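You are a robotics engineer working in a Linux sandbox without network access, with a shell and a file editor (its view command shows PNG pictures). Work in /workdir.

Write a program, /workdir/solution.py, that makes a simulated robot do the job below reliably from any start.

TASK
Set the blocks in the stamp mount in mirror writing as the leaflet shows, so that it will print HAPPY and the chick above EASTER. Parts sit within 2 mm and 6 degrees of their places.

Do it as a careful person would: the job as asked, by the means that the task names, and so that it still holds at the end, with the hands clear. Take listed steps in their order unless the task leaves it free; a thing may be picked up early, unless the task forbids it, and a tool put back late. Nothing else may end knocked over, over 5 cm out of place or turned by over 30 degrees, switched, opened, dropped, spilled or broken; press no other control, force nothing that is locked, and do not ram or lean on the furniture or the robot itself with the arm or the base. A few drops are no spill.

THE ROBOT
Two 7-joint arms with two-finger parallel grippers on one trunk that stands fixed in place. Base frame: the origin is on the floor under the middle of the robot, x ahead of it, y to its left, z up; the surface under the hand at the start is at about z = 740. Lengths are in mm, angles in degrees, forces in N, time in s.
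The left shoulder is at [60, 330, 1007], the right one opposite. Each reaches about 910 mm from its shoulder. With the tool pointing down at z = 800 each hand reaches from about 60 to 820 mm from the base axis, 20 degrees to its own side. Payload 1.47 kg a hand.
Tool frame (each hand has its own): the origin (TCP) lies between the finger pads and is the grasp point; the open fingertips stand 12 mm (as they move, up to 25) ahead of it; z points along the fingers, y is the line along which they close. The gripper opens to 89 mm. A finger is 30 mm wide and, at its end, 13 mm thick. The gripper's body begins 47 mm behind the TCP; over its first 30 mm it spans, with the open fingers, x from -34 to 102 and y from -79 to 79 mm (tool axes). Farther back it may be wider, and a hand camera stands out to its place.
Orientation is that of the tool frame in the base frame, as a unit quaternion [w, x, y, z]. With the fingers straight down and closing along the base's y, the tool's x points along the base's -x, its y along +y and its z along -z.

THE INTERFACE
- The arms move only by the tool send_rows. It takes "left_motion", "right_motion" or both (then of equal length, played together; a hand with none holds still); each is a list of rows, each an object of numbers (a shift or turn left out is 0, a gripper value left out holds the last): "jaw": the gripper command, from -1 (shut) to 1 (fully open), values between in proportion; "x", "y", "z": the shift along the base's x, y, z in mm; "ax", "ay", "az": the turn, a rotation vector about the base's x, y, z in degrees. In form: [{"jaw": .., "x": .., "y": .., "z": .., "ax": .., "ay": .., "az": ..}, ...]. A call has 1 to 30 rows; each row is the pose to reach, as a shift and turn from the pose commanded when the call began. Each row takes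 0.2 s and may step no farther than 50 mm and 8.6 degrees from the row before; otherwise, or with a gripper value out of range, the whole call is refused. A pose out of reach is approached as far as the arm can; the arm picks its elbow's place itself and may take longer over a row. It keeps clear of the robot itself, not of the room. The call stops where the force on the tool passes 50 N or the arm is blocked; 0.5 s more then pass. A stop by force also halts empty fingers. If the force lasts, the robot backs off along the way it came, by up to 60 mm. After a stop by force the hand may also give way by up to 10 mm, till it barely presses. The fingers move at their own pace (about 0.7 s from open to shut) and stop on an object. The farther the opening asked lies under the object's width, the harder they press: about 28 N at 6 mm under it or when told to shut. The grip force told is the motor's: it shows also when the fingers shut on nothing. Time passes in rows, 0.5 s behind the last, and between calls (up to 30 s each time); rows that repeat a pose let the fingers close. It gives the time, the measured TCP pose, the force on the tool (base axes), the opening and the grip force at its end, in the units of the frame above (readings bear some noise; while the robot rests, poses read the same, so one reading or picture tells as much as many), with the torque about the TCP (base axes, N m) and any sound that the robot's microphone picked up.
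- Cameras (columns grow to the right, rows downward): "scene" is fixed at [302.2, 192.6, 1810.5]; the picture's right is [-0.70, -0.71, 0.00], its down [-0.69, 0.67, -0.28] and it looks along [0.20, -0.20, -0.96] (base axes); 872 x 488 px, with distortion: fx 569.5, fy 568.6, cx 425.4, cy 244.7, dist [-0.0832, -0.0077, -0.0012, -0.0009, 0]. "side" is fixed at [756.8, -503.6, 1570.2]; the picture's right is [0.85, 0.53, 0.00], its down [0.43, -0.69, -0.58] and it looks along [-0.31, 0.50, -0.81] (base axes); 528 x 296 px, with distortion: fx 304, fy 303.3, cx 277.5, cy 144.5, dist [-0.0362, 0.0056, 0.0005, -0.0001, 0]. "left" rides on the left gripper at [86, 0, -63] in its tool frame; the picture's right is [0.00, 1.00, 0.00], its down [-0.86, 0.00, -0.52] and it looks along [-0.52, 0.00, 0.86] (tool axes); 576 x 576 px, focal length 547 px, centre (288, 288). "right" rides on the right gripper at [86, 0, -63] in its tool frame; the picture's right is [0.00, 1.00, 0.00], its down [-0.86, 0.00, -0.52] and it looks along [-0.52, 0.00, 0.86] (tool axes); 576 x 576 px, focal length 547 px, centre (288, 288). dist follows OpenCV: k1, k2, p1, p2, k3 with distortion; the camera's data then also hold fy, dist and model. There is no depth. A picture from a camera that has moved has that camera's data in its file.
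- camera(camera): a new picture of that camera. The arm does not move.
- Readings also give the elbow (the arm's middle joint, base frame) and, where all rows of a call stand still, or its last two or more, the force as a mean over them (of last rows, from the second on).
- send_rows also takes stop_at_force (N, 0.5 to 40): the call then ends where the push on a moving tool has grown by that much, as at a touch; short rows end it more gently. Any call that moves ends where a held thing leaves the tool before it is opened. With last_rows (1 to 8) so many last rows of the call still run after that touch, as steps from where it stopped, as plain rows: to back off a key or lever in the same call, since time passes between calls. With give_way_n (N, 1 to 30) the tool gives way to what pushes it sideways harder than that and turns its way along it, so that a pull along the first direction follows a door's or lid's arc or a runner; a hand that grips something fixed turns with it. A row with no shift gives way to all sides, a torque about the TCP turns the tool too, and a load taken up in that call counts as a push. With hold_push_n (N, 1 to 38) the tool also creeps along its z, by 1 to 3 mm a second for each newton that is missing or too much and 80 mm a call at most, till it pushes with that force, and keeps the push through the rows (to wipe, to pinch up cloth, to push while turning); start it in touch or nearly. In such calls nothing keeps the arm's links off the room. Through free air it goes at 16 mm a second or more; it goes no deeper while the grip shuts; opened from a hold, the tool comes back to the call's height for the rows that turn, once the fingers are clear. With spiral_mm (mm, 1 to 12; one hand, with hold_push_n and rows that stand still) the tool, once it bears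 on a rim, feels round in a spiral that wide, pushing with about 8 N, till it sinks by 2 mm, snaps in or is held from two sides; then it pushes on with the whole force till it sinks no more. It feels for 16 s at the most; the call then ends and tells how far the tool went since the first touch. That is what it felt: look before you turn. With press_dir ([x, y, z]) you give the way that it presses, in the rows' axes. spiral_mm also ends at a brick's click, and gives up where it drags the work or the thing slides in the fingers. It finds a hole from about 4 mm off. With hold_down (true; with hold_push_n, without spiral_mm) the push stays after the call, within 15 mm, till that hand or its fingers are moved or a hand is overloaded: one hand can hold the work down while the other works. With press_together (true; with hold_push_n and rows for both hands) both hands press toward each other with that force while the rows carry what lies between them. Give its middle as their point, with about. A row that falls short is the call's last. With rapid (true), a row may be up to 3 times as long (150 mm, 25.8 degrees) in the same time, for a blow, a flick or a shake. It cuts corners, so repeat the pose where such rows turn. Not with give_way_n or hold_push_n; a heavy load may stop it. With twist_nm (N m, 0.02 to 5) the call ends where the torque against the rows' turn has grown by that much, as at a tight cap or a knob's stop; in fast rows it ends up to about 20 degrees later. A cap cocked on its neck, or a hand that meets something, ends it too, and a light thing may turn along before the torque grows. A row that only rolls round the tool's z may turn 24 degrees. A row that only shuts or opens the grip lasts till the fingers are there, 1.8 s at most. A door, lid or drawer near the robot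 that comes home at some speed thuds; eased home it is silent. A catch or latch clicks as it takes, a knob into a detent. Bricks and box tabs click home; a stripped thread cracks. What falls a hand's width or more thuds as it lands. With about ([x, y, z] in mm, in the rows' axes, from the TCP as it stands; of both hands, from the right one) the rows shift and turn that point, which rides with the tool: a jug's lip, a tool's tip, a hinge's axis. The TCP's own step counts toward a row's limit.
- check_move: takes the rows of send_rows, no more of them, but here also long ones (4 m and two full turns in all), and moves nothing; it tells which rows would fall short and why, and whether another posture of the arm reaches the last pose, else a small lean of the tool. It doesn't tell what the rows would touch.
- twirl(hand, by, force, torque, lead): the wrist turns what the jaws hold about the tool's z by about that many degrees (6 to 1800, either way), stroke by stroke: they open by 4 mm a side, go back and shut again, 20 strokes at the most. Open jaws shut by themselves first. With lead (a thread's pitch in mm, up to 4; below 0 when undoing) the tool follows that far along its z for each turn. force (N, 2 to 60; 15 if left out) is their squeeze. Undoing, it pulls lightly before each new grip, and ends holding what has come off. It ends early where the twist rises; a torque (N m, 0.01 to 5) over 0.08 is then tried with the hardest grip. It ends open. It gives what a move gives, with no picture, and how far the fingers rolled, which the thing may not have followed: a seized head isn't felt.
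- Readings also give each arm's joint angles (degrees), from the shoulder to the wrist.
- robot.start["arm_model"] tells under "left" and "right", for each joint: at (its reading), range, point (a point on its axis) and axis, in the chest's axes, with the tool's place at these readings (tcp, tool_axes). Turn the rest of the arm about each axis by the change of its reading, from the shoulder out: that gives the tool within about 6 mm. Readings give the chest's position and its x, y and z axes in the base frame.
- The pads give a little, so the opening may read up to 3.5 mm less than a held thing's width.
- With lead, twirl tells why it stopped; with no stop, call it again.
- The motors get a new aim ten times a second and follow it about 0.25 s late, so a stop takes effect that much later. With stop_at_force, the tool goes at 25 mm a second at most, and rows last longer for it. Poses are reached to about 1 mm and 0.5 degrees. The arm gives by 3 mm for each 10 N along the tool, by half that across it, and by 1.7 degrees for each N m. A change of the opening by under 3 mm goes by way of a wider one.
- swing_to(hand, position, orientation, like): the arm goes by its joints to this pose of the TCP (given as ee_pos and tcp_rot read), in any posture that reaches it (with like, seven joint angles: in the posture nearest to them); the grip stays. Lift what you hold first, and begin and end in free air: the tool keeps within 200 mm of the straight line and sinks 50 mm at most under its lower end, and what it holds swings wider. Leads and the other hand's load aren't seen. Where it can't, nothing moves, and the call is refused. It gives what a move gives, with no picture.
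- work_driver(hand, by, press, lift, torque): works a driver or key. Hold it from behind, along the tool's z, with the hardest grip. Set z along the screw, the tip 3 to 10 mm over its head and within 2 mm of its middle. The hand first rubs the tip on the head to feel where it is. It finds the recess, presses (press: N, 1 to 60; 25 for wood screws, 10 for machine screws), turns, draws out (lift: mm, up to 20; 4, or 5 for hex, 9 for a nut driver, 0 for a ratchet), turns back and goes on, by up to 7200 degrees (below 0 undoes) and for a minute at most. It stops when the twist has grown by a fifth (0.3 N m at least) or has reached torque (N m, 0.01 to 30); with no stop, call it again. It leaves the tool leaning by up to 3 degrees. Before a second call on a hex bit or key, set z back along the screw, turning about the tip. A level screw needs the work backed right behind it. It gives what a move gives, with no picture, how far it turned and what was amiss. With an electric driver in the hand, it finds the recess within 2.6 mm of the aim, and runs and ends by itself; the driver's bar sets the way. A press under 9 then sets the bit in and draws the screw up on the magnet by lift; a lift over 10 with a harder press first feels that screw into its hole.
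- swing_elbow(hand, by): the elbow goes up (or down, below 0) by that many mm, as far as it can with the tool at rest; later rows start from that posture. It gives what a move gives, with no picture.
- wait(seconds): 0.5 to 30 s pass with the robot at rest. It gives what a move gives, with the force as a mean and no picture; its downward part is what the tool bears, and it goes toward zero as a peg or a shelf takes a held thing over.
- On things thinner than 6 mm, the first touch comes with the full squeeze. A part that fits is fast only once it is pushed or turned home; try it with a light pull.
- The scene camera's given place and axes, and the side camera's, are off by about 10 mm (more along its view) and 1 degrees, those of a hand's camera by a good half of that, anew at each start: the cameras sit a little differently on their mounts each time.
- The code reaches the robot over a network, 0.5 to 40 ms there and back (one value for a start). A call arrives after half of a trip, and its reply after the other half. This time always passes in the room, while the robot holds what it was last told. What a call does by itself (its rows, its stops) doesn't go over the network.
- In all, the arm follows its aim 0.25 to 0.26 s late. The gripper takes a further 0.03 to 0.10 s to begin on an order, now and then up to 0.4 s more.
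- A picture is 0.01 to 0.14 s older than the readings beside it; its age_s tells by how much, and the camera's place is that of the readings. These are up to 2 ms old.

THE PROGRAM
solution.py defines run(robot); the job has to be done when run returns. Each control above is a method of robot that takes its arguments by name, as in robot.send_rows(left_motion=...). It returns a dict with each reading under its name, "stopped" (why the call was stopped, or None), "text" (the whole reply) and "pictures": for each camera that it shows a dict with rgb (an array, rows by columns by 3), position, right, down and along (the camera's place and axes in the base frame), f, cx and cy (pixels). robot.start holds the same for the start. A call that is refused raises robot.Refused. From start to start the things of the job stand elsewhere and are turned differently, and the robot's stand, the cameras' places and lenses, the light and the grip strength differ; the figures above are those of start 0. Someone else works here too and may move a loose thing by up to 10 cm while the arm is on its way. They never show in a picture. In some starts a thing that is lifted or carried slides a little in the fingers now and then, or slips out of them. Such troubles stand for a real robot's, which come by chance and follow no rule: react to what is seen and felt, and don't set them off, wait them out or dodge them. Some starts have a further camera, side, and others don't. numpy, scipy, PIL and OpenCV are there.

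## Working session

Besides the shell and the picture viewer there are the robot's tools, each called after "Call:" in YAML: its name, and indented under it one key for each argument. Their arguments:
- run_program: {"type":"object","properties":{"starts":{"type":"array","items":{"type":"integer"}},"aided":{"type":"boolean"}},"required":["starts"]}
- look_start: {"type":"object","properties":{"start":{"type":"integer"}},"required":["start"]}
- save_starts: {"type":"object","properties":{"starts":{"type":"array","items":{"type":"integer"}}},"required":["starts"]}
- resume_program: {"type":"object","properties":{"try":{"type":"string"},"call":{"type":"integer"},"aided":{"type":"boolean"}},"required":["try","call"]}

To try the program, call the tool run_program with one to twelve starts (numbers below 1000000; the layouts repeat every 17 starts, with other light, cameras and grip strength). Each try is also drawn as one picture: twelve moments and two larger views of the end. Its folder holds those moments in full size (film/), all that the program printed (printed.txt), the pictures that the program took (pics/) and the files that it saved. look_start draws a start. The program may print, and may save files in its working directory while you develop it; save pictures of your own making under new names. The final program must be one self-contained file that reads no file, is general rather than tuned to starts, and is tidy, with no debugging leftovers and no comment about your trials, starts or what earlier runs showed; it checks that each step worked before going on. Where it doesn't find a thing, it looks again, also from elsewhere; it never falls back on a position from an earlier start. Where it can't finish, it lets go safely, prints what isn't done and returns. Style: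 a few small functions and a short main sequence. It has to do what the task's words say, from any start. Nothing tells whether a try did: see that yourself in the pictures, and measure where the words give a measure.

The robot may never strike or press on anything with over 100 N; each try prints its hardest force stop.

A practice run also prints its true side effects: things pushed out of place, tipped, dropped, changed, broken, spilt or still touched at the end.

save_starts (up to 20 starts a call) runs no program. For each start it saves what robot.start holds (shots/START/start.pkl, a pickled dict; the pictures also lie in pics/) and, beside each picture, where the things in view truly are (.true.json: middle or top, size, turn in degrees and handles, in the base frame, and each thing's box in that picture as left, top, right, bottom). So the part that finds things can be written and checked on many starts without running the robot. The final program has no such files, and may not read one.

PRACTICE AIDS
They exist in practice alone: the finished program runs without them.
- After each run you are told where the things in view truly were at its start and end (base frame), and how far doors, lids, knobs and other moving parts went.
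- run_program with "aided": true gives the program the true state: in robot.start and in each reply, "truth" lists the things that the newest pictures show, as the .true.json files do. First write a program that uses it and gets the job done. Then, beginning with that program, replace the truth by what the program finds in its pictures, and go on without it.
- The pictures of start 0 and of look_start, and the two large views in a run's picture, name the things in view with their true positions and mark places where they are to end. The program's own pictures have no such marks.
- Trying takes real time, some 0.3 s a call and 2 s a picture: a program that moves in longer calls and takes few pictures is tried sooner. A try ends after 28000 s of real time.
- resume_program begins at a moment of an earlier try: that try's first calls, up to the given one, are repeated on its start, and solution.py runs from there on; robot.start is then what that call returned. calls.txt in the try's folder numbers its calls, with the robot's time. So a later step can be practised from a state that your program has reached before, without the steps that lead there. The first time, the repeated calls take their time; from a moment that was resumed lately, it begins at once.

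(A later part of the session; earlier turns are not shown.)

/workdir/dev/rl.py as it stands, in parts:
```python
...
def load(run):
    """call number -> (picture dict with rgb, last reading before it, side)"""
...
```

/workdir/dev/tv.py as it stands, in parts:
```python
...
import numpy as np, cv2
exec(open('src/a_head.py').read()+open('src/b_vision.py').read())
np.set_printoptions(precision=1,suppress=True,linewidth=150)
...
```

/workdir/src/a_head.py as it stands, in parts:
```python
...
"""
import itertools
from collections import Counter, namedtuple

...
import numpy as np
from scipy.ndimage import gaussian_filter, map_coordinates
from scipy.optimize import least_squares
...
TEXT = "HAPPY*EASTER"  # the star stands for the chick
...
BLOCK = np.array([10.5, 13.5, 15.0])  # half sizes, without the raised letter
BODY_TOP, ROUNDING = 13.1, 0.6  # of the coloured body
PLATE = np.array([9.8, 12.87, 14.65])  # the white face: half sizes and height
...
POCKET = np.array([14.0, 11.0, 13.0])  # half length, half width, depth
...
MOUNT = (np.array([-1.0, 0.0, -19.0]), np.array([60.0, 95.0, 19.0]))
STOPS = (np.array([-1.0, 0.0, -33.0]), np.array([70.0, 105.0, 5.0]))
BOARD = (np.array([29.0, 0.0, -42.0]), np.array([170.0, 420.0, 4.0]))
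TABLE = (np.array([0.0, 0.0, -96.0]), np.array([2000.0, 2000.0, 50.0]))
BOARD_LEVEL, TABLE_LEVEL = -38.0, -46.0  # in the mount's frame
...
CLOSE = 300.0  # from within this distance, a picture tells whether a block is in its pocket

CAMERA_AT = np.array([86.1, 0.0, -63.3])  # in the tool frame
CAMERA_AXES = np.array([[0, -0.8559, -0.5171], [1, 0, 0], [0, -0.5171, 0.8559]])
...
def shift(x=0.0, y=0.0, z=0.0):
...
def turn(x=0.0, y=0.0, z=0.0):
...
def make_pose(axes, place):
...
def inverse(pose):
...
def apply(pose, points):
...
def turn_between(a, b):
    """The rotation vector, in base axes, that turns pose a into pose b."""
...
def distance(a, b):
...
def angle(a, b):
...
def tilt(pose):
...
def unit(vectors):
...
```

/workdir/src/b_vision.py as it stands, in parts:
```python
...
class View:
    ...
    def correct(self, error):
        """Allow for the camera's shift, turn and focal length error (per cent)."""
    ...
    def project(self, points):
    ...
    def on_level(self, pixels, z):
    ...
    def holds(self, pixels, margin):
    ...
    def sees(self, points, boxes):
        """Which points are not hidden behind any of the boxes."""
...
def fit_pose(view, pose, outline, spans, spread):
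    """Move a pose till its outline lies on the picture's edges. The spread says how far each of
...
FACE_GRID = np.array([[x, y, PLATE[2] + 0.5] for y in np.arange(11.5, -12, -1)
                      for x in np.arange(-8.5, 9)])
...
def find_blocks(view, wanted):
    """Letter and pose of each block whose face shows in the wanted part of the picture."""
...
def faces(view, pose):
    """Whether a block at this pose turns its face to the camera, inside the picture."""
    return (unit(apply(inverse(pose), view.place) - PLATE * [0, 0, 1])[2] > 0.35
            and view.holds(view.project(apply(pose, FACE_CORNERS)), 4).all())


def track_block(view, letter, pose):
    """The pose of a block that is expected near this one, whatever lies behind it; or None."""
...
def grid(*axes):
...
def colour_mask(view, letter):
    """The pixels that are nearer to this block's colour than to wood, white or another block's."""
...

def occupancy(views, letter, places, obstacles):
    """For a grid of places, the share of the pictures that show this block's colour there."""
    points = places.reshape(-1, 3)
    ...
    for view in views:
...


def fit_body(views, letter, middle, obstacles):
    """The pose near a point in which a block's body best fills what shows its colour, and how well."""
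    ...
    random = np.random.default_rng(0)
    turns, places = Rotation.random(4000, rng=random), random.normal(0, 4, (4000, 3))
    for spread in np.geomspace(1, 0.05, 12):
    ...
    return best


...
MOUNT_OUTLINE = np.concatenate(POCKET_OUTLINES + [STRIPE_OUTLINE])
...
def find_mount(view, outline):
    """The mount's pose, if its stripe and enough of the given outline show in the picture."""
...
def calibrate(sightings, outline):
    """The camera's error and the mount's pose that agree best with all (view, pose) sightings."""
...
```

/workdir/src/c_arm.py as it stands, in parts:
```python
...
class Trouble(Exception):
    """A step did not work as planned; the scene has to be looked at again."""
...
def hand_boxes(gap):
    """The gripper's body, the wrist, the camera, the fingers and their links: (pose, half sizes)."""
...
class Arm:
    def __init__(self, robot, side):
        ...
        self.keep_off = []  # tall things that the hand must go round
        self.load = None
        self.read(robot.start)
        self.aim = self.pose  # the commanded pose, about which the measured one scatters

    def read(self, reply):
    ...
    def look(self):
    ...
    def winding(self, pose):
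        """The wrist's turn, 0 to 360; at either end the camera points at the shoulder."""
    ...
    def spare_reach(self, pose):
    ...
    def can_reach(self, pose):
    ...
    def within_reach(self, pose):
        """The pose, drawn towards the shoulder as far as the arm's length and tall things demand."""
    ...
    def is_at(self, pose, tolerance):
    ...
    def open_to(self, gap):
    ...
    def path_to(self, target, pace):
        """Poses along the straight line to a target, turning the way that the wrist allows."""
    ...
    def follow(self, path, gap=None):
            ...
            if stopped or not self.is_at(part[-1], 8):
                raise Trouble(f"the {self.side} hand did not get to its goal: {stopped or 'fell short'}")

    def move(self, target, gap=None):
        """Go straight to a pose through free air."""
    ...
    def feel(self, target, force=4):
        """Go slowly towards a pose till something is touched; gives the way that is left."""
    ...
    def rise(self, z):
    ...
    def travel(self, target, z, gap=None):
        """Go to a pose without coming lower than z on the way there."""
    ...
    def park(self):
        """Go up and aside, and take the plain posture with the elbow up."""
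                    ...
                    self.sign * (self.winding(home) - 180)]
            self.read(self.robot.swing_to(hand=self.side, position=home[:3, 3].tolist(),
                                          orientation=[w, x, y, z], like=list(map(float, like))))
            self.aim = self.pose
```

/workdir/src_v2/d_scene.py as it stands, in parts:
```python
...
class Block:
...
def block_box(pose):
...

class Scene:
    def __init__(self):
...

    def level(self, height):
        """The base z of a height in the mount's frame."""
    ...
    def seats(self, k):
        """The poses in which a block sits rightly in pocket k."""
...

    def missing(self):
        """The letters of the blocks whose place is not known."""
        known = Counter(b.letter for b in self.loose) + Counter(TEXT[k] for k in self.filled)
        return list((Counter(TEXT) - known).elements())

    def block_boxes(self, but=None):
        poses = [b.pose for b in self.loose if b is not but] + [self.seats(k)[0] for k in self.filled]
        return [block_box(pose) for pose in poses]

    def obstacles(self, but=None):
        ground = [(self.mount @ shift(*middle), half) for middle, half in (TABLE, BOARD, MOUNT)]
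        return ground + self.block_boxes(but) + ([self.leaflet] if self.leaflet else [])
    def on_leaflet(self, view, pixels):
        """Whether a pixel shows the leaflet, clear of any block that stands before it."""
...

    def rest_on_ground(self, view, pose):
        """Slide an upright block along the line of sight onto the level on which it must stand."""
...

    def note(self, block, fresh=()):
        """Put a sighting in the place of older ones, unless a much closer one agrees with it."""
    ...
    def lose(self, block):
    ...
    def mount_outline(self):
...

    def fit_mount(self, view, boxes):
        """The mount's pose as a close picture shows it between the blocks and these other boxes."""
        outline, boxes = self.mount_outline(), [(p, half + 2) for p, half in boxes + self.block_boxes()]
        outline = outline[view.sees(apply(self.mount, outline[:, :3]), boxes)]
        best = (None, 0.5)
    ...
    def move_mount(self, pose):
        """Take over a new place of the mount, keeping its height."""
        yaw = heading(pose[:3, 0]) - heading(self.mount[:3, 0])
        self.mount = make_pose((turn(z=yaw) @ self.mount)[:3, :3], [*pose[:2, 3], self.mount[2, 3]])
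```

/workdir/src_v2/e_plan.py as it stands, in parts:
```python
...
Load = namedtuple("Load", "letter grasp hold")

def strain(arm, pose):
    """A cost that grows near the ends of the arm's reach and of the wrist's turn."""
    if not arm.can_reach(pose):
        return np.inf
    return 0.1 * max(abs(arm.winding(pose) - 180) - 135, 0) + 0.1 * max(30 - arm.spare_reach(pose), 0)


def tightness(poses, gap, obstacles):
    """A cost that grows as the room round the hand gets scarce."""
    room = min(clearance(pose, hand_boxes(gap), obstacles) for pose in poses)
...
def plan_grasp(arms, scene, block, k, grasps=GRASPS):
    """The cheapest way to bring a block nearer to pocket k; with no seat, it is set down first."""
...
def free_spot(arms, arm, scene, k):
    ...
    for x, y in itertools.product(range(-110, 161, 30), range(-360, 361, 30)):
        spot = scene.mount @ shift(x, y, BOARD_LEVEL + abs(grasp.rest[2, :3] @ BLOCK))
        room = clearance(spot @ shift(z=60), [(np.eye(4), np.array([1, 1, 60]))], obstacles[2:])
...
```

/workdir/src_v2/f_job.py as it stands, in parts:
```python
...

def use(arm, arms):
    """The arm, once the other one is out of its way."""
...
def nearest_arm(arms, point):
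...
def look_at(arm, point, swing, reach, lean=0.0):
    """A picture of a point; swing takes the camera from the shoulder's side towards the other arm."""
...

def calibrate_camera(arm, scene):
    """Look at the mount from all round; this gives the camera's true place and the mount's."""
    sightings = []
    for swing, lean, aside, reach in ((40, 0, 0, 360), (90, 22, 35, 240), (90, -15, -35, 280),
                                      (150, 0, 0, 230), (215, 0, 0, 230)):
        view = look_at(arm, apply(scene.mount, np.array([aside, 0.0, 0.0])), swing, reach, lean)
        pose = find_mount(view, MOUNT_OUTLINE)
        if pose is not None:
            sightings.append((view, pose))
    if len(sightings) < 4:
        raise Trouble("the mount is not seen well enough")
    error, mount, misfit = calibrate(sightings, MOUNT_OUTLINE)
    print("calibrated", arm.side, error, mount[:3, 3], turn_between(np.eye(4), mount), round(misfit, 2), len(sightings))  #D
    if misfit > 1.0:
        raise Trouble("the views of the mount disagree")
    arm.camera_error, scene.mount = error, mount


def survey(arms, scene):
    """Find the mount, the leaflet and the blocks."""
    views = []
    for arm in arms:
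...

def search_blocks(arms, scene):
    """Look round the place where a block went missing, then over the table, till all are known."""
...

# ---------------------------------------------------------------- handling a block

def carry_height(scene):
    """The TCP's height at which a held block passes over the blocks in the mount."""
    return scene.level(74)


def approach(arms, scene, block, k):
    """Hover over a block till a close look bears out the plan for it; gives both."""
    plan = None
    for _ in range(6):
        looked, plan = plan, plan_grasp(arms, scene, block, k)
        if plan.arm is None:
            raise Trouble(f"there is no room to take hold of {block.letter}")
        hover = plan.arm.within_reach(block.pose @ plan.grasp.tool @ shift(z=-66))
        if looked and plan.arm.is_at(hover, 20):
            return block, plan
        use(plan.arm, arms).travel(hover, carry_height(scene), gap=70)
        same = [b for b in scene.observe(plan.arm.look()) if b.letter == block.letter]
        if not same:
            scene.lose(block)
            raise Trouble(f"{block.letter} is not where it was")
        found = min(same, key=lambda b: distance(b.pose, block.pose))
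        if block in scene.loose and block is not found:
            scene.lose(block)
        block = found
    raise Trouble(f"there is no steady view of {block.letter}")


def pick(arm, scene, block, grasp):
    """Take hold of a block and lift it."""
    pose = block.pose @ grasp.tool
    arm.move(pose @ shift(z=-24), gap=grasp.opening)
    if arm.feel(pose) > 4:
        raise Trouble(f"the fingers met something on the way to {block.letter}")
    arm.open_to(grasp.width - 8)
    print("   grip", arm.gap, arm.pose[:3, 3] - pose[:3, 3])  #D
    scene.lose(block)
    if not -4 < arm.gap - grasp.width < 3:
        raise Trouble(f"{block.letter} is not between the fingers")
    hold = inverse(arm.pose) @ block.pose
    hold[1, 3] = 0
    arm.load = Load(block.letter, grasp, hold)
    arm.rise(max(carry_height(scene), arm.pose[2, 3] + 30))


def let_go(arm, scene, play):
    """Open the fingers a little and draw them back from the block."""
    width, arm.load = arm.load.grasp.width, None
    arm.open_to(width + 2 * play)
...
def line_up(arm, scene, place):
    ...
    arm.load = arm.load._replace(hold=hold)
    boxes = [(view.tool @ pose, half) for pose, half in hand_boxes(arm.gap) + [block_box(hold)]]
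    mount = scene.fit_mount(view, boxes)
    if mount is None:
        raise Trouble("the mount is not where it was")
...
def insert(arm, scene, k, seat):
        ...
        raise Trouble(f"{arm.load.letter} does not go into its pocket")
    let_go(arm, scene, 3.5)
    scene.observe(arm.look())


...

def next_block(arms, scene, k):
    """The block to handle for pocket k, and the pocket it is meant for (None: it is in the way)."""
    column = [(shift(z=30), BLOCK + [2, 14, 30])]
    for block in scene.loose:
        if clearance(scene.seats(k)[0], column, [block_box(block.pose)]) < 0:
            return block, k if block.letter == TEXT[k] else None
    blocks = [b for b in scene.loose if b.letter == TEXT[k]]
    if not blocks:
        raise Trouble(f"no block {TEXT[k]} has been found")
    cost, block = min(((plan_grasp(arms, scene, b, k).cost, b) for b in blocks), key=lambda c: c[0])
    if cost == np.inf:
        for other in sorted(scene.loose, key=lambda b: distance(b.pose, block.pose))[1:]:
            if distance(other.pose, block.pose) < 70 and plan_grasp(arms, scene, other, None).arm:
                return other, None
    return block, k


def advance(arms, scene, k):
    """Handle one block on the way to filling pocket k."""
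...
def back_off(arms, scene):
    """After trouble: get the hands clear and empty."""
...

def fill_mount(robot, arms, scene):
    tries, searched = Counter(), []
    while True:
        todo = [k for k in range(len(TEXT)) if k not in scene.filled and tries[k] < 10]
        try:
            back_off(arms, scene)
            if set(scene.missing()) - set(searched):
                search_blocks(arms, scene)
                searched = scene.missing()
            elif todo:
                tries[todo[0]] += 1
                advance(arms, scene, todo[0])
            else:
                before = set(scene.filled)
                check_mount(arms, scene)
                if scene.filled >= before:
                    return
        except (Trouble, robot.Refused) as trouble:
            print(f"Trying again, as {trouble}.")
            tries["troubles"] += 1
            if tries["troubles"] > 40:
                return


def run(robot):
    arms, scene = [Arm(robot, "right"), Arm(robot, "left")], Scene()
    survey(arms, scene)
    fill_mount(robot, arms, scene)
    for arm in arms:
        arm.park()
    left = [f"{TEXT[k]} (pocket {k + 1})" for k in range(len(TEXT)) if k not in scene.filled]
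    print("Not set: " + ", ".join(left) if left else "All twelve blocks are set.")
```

```bash
cd /workdir && python3 - <<'E'
def sub(path, old, new, count=1):
    s=open(path).read()
    assert old in s, (path, old)
    open(path,'w').write(s.replace(old,new,count))
def cut(path, start, end, new):
    s=open(path).read(); a=s.index(start); b=s.index(end,a) if end else len(s)
    open(path,'w').write(s[:a]+new+s[b:])

sub('src/b_vision.py','Rotation.random(4000, rng=random)','Rotation.from_quat(random.normal(size=(4000, 4)))')
sub('src/b_vision.py','[2] > 0.35','[2] > 0.5')
sub('src/a_head.py','gaussian_filter, map_coordinates','gaussian_filter, map_coordinates, uniform_filter')
sub('src/a_head.py','import itertools\n','import contextlib\nimport itertools\n')

# arm
sub('src/c_arm.py','''        self.load = None
''','''        self.failed = []  # poses at which a step went wrong
        self.load = None
''')
sub('src/c_arm.py','''8):
                raise Trouble(f"the''','''8):
                self.failed.append(path[-1])
                raise Trouble(f"the''')
sub('src/c_arm.py','''            self.read(self.robot.swing_to(hand=self.side, position=home[:3, 3].tolist(),
                                          orientation=[w, x, y, z], like=list(map(float, like))))
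            self.aim = self.pose''','''            with contextlib.suppress(self.robot.Refused):
                self.read(self.robot.swing_to(hand=self.side, position=home[:3, 3].tolist(),
                                              orientation=[w, x, y, z], like=list(map(float, like))))
                self.aim = self.pose''')

# scene
sub('src/d_scene.py','(TABLE, BOARD, MOUNT)','(TABLE, BOARD, STOPS, MOUNT)')
sub('src/d_scene.py','''class Scene:''','''def lying_flat(pose):
    """The nearest pose with a side of the block level, and its middle's height over the ground."""
    axis = np.argmax(abs(pose[2, :3]))
    up = pose[:3, axis] * np.sign(pose[2, axis])
    flat = turn(*np.degrees(np.arccos(min(up[2], 1))) * unit(np.cross(up, [0, 0, 1]))) @ pose
    return make_pose(flat[:3, :3], pose[:3, 3]), height_of(flat)


def height_of(pose):
    """How high over the ground the middle of a block lies that is turned like this."""
    box, half = block_box(pose)
    return abs(pose[2, :3]) @ half - (box - pose)[2, 3]


class Scene:''')
cut('src/d_scene.py','    def rest_on_ground','    def note','''    def lies_on_mount(self, pose):
        place = apply(inverse(self.mount), pose[:3, 3])
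        return np.all(abs(place - MOUNT[0])[:2] < MOUNT[1][:2] + 5)

    def ground_under(self, pose, height):
        """The base z on which a block, with its middle so high over the ground, most likely lies."""
        place = apply(inverse(self.mount), pose[:3, 3])
        if self.lies_on_mount(pose):
            levels = [0.0, -POCKET[2]]
        elif np.all(abs(place - BOARD[0])[:2] < BOARD[1][:2] - 12):
            levels = [BOARD_LEVEL]
        else:
            levels = [BOARD_LEVEL, TABLE_LEVEL]
        return min(map(self.level, levels), key=lambda z: abs(z + height - pose[2, 3]))

    def rest_on_ground(self, view, pose):
        """Slide a block that lies flat along the line of sight, onto the level that must bear it."""
        reach = np.linalg.norm(pose[:3, 3] - view.place)
        flat, height = lying_flat(pose)
        z = self.ground_under(pose, height) + height
        if angle(pose, flat) > reach / 40 or abs(z - pose[2, 3]) > (reach / 70) ** 2:
            return pose
        face = view.project(apply(pose, PLATE[None] * [0, 0, 1]))
        to_face = flat[:3, 2] * PLATE[2]
        return make_pose(flat[:3, :3], view.on_level(face, z + to_face[2])[0] - to_face)

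    def observe(self, view):
        """Note the blocks in a picture; gives the loose ones among them."""
        found, seen = find_blocks(view, lambda pixels: not self.on_leaflet(view, pixels)), []
        for letter, pose in self.known_blocks():
            if (np.linalg.norm(pose[:3, 3] - view.place) < CLOSE and faces(view, pose)
                    and all(distance(pose, other) > 15 for _, other in found)):
                pose = track_block(view, letter, pose)
                found += [] if pose is None else [(letter, pose)]
        for letter, pose in found:
            pose = self.rest_on_ground(view, pose)
            seen.append(self.note(Block(letter, pose, np.linalg.norm(pose[:3, 3] - view.place)), seen))
        return [block for block in seen if block in self.loose]

    def colour_spot(self, views, letter, middle, half):
        """The place, within a rectangle, that looks most like a lump of this block's colour."""
        xs, ys = (np.arange(m - h, m + h, 7.0) for m, h in zip(middle, half))
        places = grid(xs, ys, self.level(np.arange(-38.0, 42, 7)))
        filled = occupancy(views, letter, places, self.obstacles())
        lump = uniform_filter(filled, 3) - uniform_filter(filled, (9, 9, 3))
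        return places.reshape(-1, 3)[lump.argmax()]

    def observe_by_colour(self, views, letter, point):
        """Note a block near a point that hides its face: that is the side which never shows colour."""
        middle = self.colour_spot(views, letter, point, (140, 140))
        body, score = fit_body(views, letter, middle, self.obstacles())
        flat, height = lying_flat(body)
        if angle(body, flat) < 10 and abs(self.ground_under(body, height) + height - body[2, 3]) < 4:
            body = flat
        poses = [body @ turn(x=roll) @ shift(z=(BLOCK[2] - BODY_TOP) / 2) for roll in (0, 90, 180, 270)]
        shown = [sum(colour_share(view, letter, pose, self.obstacles()) for view in views) for pose in poses]
        print("   by colour", letter, middle, body[:3, 3], round(score, 2), np.array(shown), [round(tilt(p)) for p in poses])  #D
        if score > 0.6:
            self.note(Block(letter, poses[np.argmin(shown)], 0.9 * CLOSE))

''')
sub('src/d_scene.py','''    def missing(self):
        """The letters of the blocks whose place is not known."""
        known = Counter(b.letter for b in self.loose) + Counter(TEXT[k] for k in self.filled)
        return list((Counter(TEXT) - known).elements())

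    def block_boxes(self, but=None):
        poses = [b.pose for b in self.loose if b is not but] + [self.seats(k)[0] for k in self.filled]
        return [block_box(pose) for pose in poses]
''','''    def known_blocks(self, but=None):
        return ([(block.letter, block.pose) for block in self.loose if block is not but]
                + [(TEXT[k], self.seats(k)[0]) for k in self.filled])

    def missing(self):
        """The letters of the blocks whose place is not known."""
        return list((Counter(TEXT) - Counter(letter for letter, _ in self.known_blocks())).elements())

    def block_boxes(self, but=None):
        return [block_box(pose) for _, pose in self.known_blocks(but)]
''')
sub('src/d_scene.py','''    def fit_mount(self, view, boxes):
        """The mount's pose as a close picture shows it between the blocks and these other boxes."""
        outline, boxes = self.mount_outline(), [(p, half + 2) for p, half in boxes + self.block_boxes()]
        outline = outline[view.sees(apply(self.mount, outline[:, :3]), boxes)]''','''    def fit_mount(self, view, held=()):
        """The mount's pose as a close picture shows it between the blocks and the fingers."""
        boxes = [(pose, half + 2) for pose, half in [*held, *view.hand, *self.block_boxes()]]
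        outline = self.mount_outline()
        outline = outline[view.sees(apply(self.mount, outline[:, :3]), boxes)]''')
sub('src/d_scene.py','''        """Take over a new place of the mount, keeping its height."""
        yaw''','''        """Take over a new place of the mount, if one was found, keeping its height."""
        if pose is None:
            return
        yaw''')
sub('src/b_vision.py','''def occupancy(''','''def colour_share(view, letter, pose, obstacles):
    """Above 0 if a picture shows the body's colour where this pose puts the face, below 0 if not."""
    points = apply(pose, FACE_GRID[::7] * [0.8, 0.8, 0.9])
    pixels = view.project(points)
    seen = view.holds(pixels, 1) & view.sees(points, obstacles + view.hand)
    columns, rows = np.round(pixels[seen]).astype(int).T
    frontal = max(unit(view.place - points.mean(axis=0)) @ pose[:3, 2], 0)
    return frontal * np.sum(colour_mask(view, letter)[rows, columns] - 0.5) / len(points)


def occupancy(''')

# plan
cut('src/e_plan.py','def strain','def tightness','''def strain(arm, pose):
    """A cost that grows near the ends of the arm's reach and the wrist's turn, and where it failed."""
    if not arm.can_reach(pose):
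        return np.inf
    return (0.1 * max(abs(arm.winding(pose) - 180) - 135, 0) + 0.1 * max(30 - arm.spare_reach(pose), 0)
            + 6 * sum(distance(pose, old) < 80 and angle(pose, old) < 20 for old in arm.failed))


''')
sub('src/e_plan.py','BOARD_LEVEL + abs(grasp.rest[2, :3] @ BLOCK))','BOARD_LEVEL + height_of(grasp.rest))')

# job
cut('src/f_job.py','def calibrate_camera','def survey','''def calibrate_camera(arm, scene):
    """Look at the mount from all round; this gives the camera's true place and the mount's."""
    views = [look_at(arm, apply(scene.mount, np.array([x, y, 0.0])), swing, reach, lean)
             for x, y, swing, reach, lean in CALIBRATION_VIEWS]
    sightings = [(view, find_mount(view, MOUNT_OUTLINE)) for view in views]
    sightings = [(view, pose) for view, pose in sightings if pose is not None]
    if len(sightings) < 3:
        raise Trouble("the mount is not seen well enough")
    error, mount, _ = calibrate(sightings, MOUNT_OUTLINE)
    for view in views:
        view.correct(error)
    fits = [fit_pose(view, mount, lambda *_: MOUNT_OUTLINE, (8, 4, 2, 1.5), [3, 3, 3, 0.3, 0.3, 1])
            for view in views]
    error, mount, misfit = calibrate([(v, fit[0]) for v, fit in zip(views, fits) if fit[1] > 0.6], MOUNT_OUTLINE)
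    print("calibrated", arm.side, error, mount[:3, 3], turn_between(np.eye(4), mount), round(misfit, 2), len(sightings), np.array([f[1] for f in fits]))  #D
    if misfit > 1.0:
        raise Trouble("the views of the mount disagree")
    arm.camera_error, scene.mount = error, mount


''')
sub('src/f_job.py','''def use(arm''','''CALIBRATION_VIEWS = [  # the point looked at, in the mount's frame; swing, reach and lean
    (0, 0, 40, 360, 0), (0, 80, 60, 330, 0), (35, 0, 90, 260, 22), (-35, 0, 90, 280, -15),
    (0, 0, 150, 230, 0), (0, -60, 180, 240, 0), (0, 0, 215, 230, 0)]


def use(arm''')
cut('src/f_job.py','def search_blocks','# ---------------------------------------------------------------- handling','''def look_round(arms, scene, place):
    """Look at a place from all sides, till no block is missing."""
    point, views = np.array([*place[:2], scene.level(BOARD_LEVEL + 25)]), []
    for swing, lean in ((90, 0), (180, 0), (270, 0), (330, -20), (225, -20), (135, -20), (75, -20), (25, -20)):
        if not scene.missing():
            return
        views.append(look_at(nearest_arm(arms, point), point, swing, 260, lean))
        scene.observe(views[-1])
        print("   search", point, swing, scene.missing())  #D
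    for letter in scene.missing():
        scene.observe_by_colour(views, letter, point)


def search_blocks(arms, scene):
    """Look round the place where a block went missing, then over the table, till all are known."""
    views = []
    if scene.lost_at is not None:
        look_round(arms, scene, scene.lost_at)
    for side, swing, y, x in itertools.product((-1, 1), (30, 130, 250), (110, 330), (70, -90)):
        if not scene.missing():
            return
        point = apply(scene.mount, np.array([x, side * y, BOARD_LEVEL]))
        views.append(look_at(nearest_arm(arms, point), point, swing, 380))
        scene.observe(views[-1])
        print("   search wide", point, swing, scene.missing())  #D
    for letter in scene.missing():
        middle = apply(scene.mount, BOARD[0])
        look_round(arms, scene, scene.colour_spot(views, letter, middle, BOARD[1][:2] + 60))


def check_mount(arms, scene):
    """Look the finished stamp over; a pocket stays filled only if its block is seen in it again."""
    scene.loose += [Block(TEXT[k], scene.seats(k)[0], CLOSE) for k in scene.filled]
    expected, scene.filled = scene.filled, set()
    for swing, y in itertools.product((90, 270, 30), (-40, 40)):
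        if expected <= scene.filled:
            break
        point = apply(scene.mount, np.array([0, y, 15.0]))
        view = look_at(nearest_arm(arms, scene.mount[:3, 3]), point, swing, 220)
        scene.move_mount(scene.fit_mount(view))
        scene.observe(view)
    print("   check", sorted(scene.filled))  #D


''')
cut('src/f_job.py','def carry_height','def pick','''def carry_height(scene):
    """The TCP's height at which a held block passes over all other blocks."""
    return max([scene.level(74)] + [block.pose[2, 3] + 72 for block in scene.loose])


def look_again(arm, scene, block):
    """The block as a close picture shows it; one that hides its face must have been seen from near."""
    view = arm.look()
    same = [b for b in scene.observe(view) if b.letter == block.letter]
    if block in scene.loose and block.reach < CLOSE and not faces(view, block.pose):
        return block
    found = min(same, key=lambda b: distance(b.pose, block.pose), default=None)
    if found is not block:
        scene.lose(block)
    if found is None:
        arm.failed.append(arm.pose)
        raise Trouble(f"{block.letter} is not where it was")
    return found


def approach(arms, scene, block, k):
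    """Hover over a block till a close look bears out the plan for it; gives both."""
    plan = None
    for _ in range(6):
        looked, plan = plan, plan_grasp(arms, scene, block, k)
        if plan.arm is None:
            raise Trouble(f"there is no room to take hold of {block.letter}")
        hover = plan.arm.within_reach(block.pose @ plan.grasp.tool @ shift(z=-66))
        if looked and plan.arm.is_at(hover, 20):
            return block, plan
        use(plan.arm, arms).travel(hover, carry_height(scene), gap=70)
        block = look_again(plan.arm, scene, block)
    raise Trouble(f"there is no steady view of {block.letter}")


''')
cut('src/f_job.py','def pick','def let_go','''def pick(arm, scene, block, grasp):
    """Take hold of a block and lift it."""
    pose = block.pose @ grasp.tool
    arm.move(pose @ shift(z=-24), gap=grasp.opening)
    scene.lose(block)
    if arm.feel(pose) > 4:
        arm.failed.append(pose)
        raise Trouble(f"the fingers met something on the way to {block.letter}")
    arm.open_to(grasp.width - 8)
    print("   grip", arm.gap, arm.pose[:3, 3] - pose[:3, 3])  #D
    if not -4 < arm.gap - grasp.width < 5:
        arm.failed.append(pose)
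        raise Trouble(f"{block.letter} is not between the fingers")
    hold = inverse(arm.pose) @ block.pose
    hold[1, 3] = 0
    arm.load = Load(block.letter, grasp, hold)
    arm.rise(max(carry_height(scene), arm.pose[2, 3] + 30))


''')
sub('src/f_job.py','''    boxes = [(view.tool @ pose, half) for pose, half in hand_boxes(arm.gap) + [block_box(hold)]]
    mount = scene.fit_mount(view, boxes)
''','''    mount = scene.fit_mount(view, [block_box(view.tool @ hold)])
''')
sub('src/f_job.py','''    let_go(arm, scene, 3.5)
    scene.observe(arm.look())
''','''    scene.note(Block(arm.load.letter, arm.pose @ arm.load.hold, CLOSE))
    let_go(arm, scene, 3.5)
    view = arm.look()
    scene.move_mount(scene.fit_mount(view))
    scene.observe(view)
''')
cut('src/f_job.py','def next_block','def advance','''def next_block(arms, scene, k):
    """The block to handle for pocket k, and the pocket it is meant for (None: it is in the way)."""
    blocks = ([b for b in scene.loose if scene.lies_on_mount(b.pose)]
              or [b for b in scene.loose if b.letter == TEXT[k]])
    if not blocks:
        raise Trouble(f"no block {TEXT[k]} has been found")
    choices = [(b, k if b.letter == TEXT[k] else None) for b in blocks]
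    cost, choice = min(((plan_grasp(arms, scene, *c).cost, c) for c in choices), key=lambda c: c[0])
    if cost == np.inf:
        for other in sorted(scene.loose, key=lambda b: distance(b.pose, choice[0].pose))[1:]:
            if distance(other.pose, choice[0].pose) < 70 and plan_grasp(arms, scene, other, None).arm:
                return other, None
    return choice


''')
cut('src/f_job.py','def fill_mount',None,'''def fill_mount(robot, arms, scene):
    tries = Counter()
    while tries["troubles"] < TROUBLES:
        todo = [k for k in range(len(TEXT)) if k not in scene.filled and tries[k] < TRIES]
        try:
            back_off(arms, scene)
            if scene.missing() and tries["vain searches"] < 3:
                search_blocks(arms, scene)
                tries["vain searches"] += bool(scene.missing())
            elif todo:
                tries[todo[0]] += 1
                advance(arms, scene, todo[0])
                if todo[0] in scene.filled:
                    for arm in arms:
                        arm.failed = []
            else:
                before = set(scene.filled)
                check_mount(arms, scene)
                if scene.filled >= before:
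                    return
        except (Trouble, robot.Refused) as trouble:
            print(f"Trying again, as {trouble}.")
            tries["troubles"] += 1


def run(robot):
    arms, scene = [Arm(robot, "right"), Arm(robot, "left")], Scene()
    survey(arms, scene)
    fill_mount(robot, arms, scene)
    for arm in arms:
        arm.park()
    left = [f"{TEXT[k]} (pocket {k + 1})" for k in range(len(TEXT)) if k not in scene.filled]
    print("Not set: " + ", ".join(left) if left else "All twelve blocks are set.")
''')
sub('src/a_head.py','''CAMERA_AT =''','''TRIES, TROUBLES = 12, 50  # how often one pocket is tried, and after how many troubles all stops

CAMERA_AT =''')
E
cat > dev/hooks.py <<'E'


# ---- development hooks
import pickle as _pickle, time as _time
np.set_printoptions(precision=2, suppress=True, linewidth=200)
_run = run
class _Spy:
    def __init__(s, robot):
        s._r, s.log, s.n = robot, [], 0
        s.start, s.Refused = robot.start, robot.Refused
    def __getattr__(s, name):
        def call(**kw):
            rep = getattr(s._r, name)(**kw)
            s.n += 1
            keep = dict(rep)
            if 'pictures' in keep:
                keep['pictures'] = {c: {a: b for a, b in p.items() if a != 'rgb'} for c, p in rep['pictures'].items()}
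            s.log.append((s.n, name, kw, keep))
            return rep
        return call
_states = []
_obc = Scene.observe_by_colour
def _obc2(self, views, letter, point):
    import copy
    _states.append((_spy.n, copy.deepcopy(self), letter, point, len(views)))
    return _obc(self, views, letter, point)
Scene.observe_by_colour = _obc2
def run(robot):
    global print, _spy
    import builtins; _spy = spy = _Spy(robot); _p = builtins.print
    f = open('debug.txt', 'w')
    def print(*a, **k):
        _p(f'[{spy.n}]', *a, **k, file=f, flush=True)
        if str(a[0]).startswith(('Not set', 'All twelve')): _p(*a)
    t0 = _time.process_time()
    try:
        _run(spy)
    finally:
        _p('cpu', round(_time.process_time() - t0), file=f); f.close()
        _pickle.dump(spy.log, open('log.pkl', 'wb'))
        _pickle.dump([(n, dict(mount=s.mount, leaflet=s.leaflet, filled=s.filled, loose=[(b.letter, b.pose, b.reach) for b in s.loose]), l, p, c) for n, s, l, p, c in _states], open('states.pkl', 'wb'))
E
cat > dev/chaos.py <<'E'


# ---- chaos: let blocks fall over the mount on purpose (aided practice only)
TRIES, TROUBLES = 14, 200
_insert = insert
_rng, _dropped = None, Counter()
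def insert(arm, scene, k, seat):
    global _rng
    if _rng is None:
        _rng = np.random.default_rng(int(abs(arm.robot.start['left_ee_pos'][0]) * 10) + CHAOS_SEED)
    if _dropped[k] < 1 and _rng.random() < CHAOS:
        _dropped[k] += 1
        above = seat @ inverse(arm.load.hold)
        goal = shift(z=carry_height(scene) - above[2, 3]) @ above
        path = [arm.within_reach(p) for p in arm.path_to(goal, 30)]
        near = [i for i, p in enumerate(path) if np.all(abs(apply(inverse(scene.mount), p[:3, 3])[:2]) < [80, 115])]
        i = int(_rng.choice(near))
        width, letter, arm.load = arm.load.grasp.width, arm.load.letter, None
        path = path[:i + 1]
        if len(path) > 20:
            arm.follow(path[:-10]); path = path[-10:]
        steps = [np.r_[p[:3, 3] - arm.aim[:3, 3], turn_between(arm.aim, p)] for p in path + [path[-1]] * 2]
        rows = [dict(zip(("x", "y", "z", "ax", "ay", "az"), map(float, s))) for s in steps]
        rows[max(len(path) - 2, 0)]["jaw"] = (width + 8) / 44.5 - 1
        arm.read(arm.robot.send_rows(**{arm.side + "_motion": rows})); arm.aim = path[-1]
        arm.robot.wait(seconds=1.0)
        truth = arm.robot.camera(camera="scene").get("truth")
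        things = truth["things"] if isinstance(truth, dict) else truth
        near = sorted((t for t in things if "block" in t["name"] and (t["tilt"] or t["centre"][2] != 789)), key=lambda t: np.linalg.norm(np.array(t["centre"][:2]) - arm.pose[:2, 3]))
        print("CHAOS", letter, arm.pose[:3, 3], near and (near[0]["centre"], near[0]["yaw"], near[0]["tilt"]))
        raise Trouble(f"{letter} was dropped on purpose")
    return _insert(arm, scene, k, seat)
E
cat > mk.sh <<'E'
cat src/[a-z]_*.py > dev/sol.py
if [ "$1" = final ]; then grep -v '#D$' dev/sol.py > solution.py
elif [ "$1" = chaos ]; then (cat dev/sol.py; echo "CHAOS, CHAOS_SEED = ${2:-0.7}, ${3:-0}"; cat dev/chaos.py dev/hooks.py) > solution.py
else cat dev/sol.py dev/hooks.py > solution.py; fi
python3 -m py_compile solution.py
E
cat > dev/judge.py <<'E'
import sys,re
for d in sys.argv[1:]:
    t=open(d+'/debug.txt').read()
    n=lambda s: len(re.findall(s,t))
    print(d,'inserts',n('   insert'),'spirals',n('   spiral'),'setdowns',n('set down'),'searches',n('   search'),re.findall(r'cpu \d+',t))
    for l in t.split('\n'):
        if ('Trying' in l and 'on purpose' not in l) or 'Not set' in l or 'Error' in l or 'CHAOS' in l or 'by colour' in l or 'push' in l[:20]: print('    ',l[:200])
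E
sh mk.sh chaos 0.7 0; python3 -m pyflakes dev/sol.py 2>/dev/null | head; python3 - <<'E'
import sys; sys.path.insert(0,'/workdir/dev'); import rl
L,P=rl.load('/workdir/runs/009_start2')
r=[e for e in L if e[1]=='camera'][0][3]
print(type(r['truth']), str(r['truth'])[:400])
E
```

```text
<class 'list'> [{'name': 'letter block', 'centre': [358.0, -166.0, 764.0], 'size': [21.0, 27.0, 31.0], 'yaw': 2.0, 'tilt': 0, 'foot_top_z': [748.0, 779.0]}, {'name': 'letter block', 'centre': [564.0, 218.0, 764.0], 'size': [21.0, 27.0, 32.0], 'yaw': -7.0, 'tilt': 0, 'foot_top_z': [748.0, 780.0]}, {'name': 'letter block', 'centre': [519.0, -365.0, 764.0], 'size': [21.0, 27.0, 32.0], 'yaw': -59.0, 'tilt': 0, 'foot
```

Call:
run_program:
  starts: [2,3]
  aided: true

```text
start 2: the program ran to its end; ended at 186 s after 107 calls; force stops 0; side effects: none; picture: runs/011_start2/film.png
truly, at the start (base frame, mm): letter block middle [358.0, -166.0, 764.0], turned 2.0 degrees; letter block middle [564.0, 218.0, 764.0], turned -7.0 degrees; letter block middle [519.0, -365.0, 764.0], turned -59.0 degrees; letter block middle [631.0, 37.0, 764.0], turned 168.0 degrees; letter block middle [542.0, -104.0, 764.0], turned 128.0 degrees; chick picture block middle [502.0, 262.0, 764.0], turned 66.0 degrees; letter block middle [552.0, -281.0, 764.0], turned -90.0 degrees; letter block middle [421.0, 63.0, 764.0], turned -88.0 degrees; letter block middle [328.0, -368.0, 764.0], turned 9.0 degrees; letter block middle [470.0, 73.0, 764.0], turned -100.0 degrees; letter block middle [601.0, -342.0, 764.0], turned -70.0 degrees; letter block middle [610.0, -93.0, 764.0], turned -82.0 degrees; stamp mount middle [450.0, -75.0, 767.0], turned -90.0 degrees; stamp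 parts board middle [480.0, -75.0, 748.0], turned -90.0 degrees
truly, at the end (base frame, mm): letter block middle [477.0, -143.0, 789.0], turned -90.0 degrees; letter block middle [564.0, 218.0, 764.0], turned -7.0 degrees; letter block middle [519.0, -365.0, 764.0], turned -59.0 degrees; letter block middle [631.0, 37.0, 764.0], turned 168.0 degrees; letter block middle [542.0, -104.0, 764.0], turned 128.0 degrees; chick picture block middle [502.0, 262.0, 764.0], turned 66.0 degrees; letter block middle [552.0, -281.0, 764.0], turned -90.0 degrees; letter block middle [421.0, 63.0, 764.0], turned -88.0 degrees; letter block middle [328.0, -368.0, 764.0], turned 9.0 degrees; letter block middle [470.0, 73.0, 764.0], turned -100.0 degrees; letter block middle [601.0, -342.0, 764.0], turned -70.0 degrees; letter block middle [610.0, -93.0, 764.0], turned -82.0 degrees; blue t-shirt middle [411.0, -788.0, 763.0]
Not set: H (pocket 1), A (pocket 2), P (pocket 3), P (pocket 4), Y (pocket 5), * (pocket 6), E (pocket 7), A (pocket 8), S (pocket 9), T (pocket 10), E (pocket 11), R (pocket 12)

start 3: the program ran to its end; ended at 6524 s after 2756 calls; force stops 0; side effects: none; picture: runs/011_start3/film.png
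truly, at the start (base frame, mm): letter block middle [572.0, 137.0, 764.0], turned -127.0 degrees; letter block middle [351.0, 300.0, 764.0], turned -171.0 degrees; letter block middle [454.0, -206.0, 764.0], turned -74.0 degrees; letter block middle [554.0, 360.0, 764.0], turned 73.0 degrees; letter block middle [264.0, 62.0, 764.0], turned 129.0 degrees; chick picture block middle [361.0, 397.0, 764.0], turned -1.0 degrees; letter block middle [379.0, -226.0, 764.0], turned -175.0 degrees; letter block middle [291.0, 241.0, 764.0], turned -44.0 degrees; letter block middle [261.0, -57.0, 764.0], turned -50.0 degrees; letter block middle [473.0, 410.0, 764.0], turned -105.0 degrees; letter block middle [249.0, -1.0, 760.0], turned -133.0 degrees; letter block middle [243.0, 353.0, 756.0], turned -180.0 degrees; stamp mount middle [400.0, 75.0, 767.0], turned -90.0 degrees; stamp parts board middle [430.0, 75.0, 748.0], turned -90.0 degrees
truly, at the end (base frame, mm): letter block middle [427.0, 8.0, 789.0], turned -90.0 degrees; letter block middle [427.0, 35.0, 789.0], turned -90.0 degrees; letter block middle [454.0, -206.0, 764.0], turned -74.0 degrees; letter block middle [410.0, 252.0, 763.0], turned 0.0 degrees; letter block middle [264.0, 62.0, 764.0], turned 129.0 degrees; chick picture block middle [361.0, 397.0, 764.0], turned -1.0 degrees; letter block middle [379.0, -226.0, 764.0], turned -175.0 degrees; letter block middle [291.0, 241.0, 764.0], turned -44.0 degrees; letter block middle [261.0, -57.0, 764.0], turned -50.0 degrees; letter block middle [473.0, 410.0, 764.0], turned -105.0 degrees; letter block middle [249.0, -1.0, 760.0], turned -133.0 degrees; letter block middle [243.0, 353.0, 756.0], turned -180.0 degrees; blue t-shirt middle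 [361.0, -638.0, 763.0]; checked napkin middle [565.0, -601.0, 755.0]; stamp mount middle [400.0, 75.0, 767.0], turned -90.0 degrees
Not set: P (pocket 3), P (pocket 4), Y (pocket 5), * (pocket 6), E (pocket 7), A (pocket 8), S (pocket 9), T (pocket 10), E (pocket 11), R (pocket 12)
```

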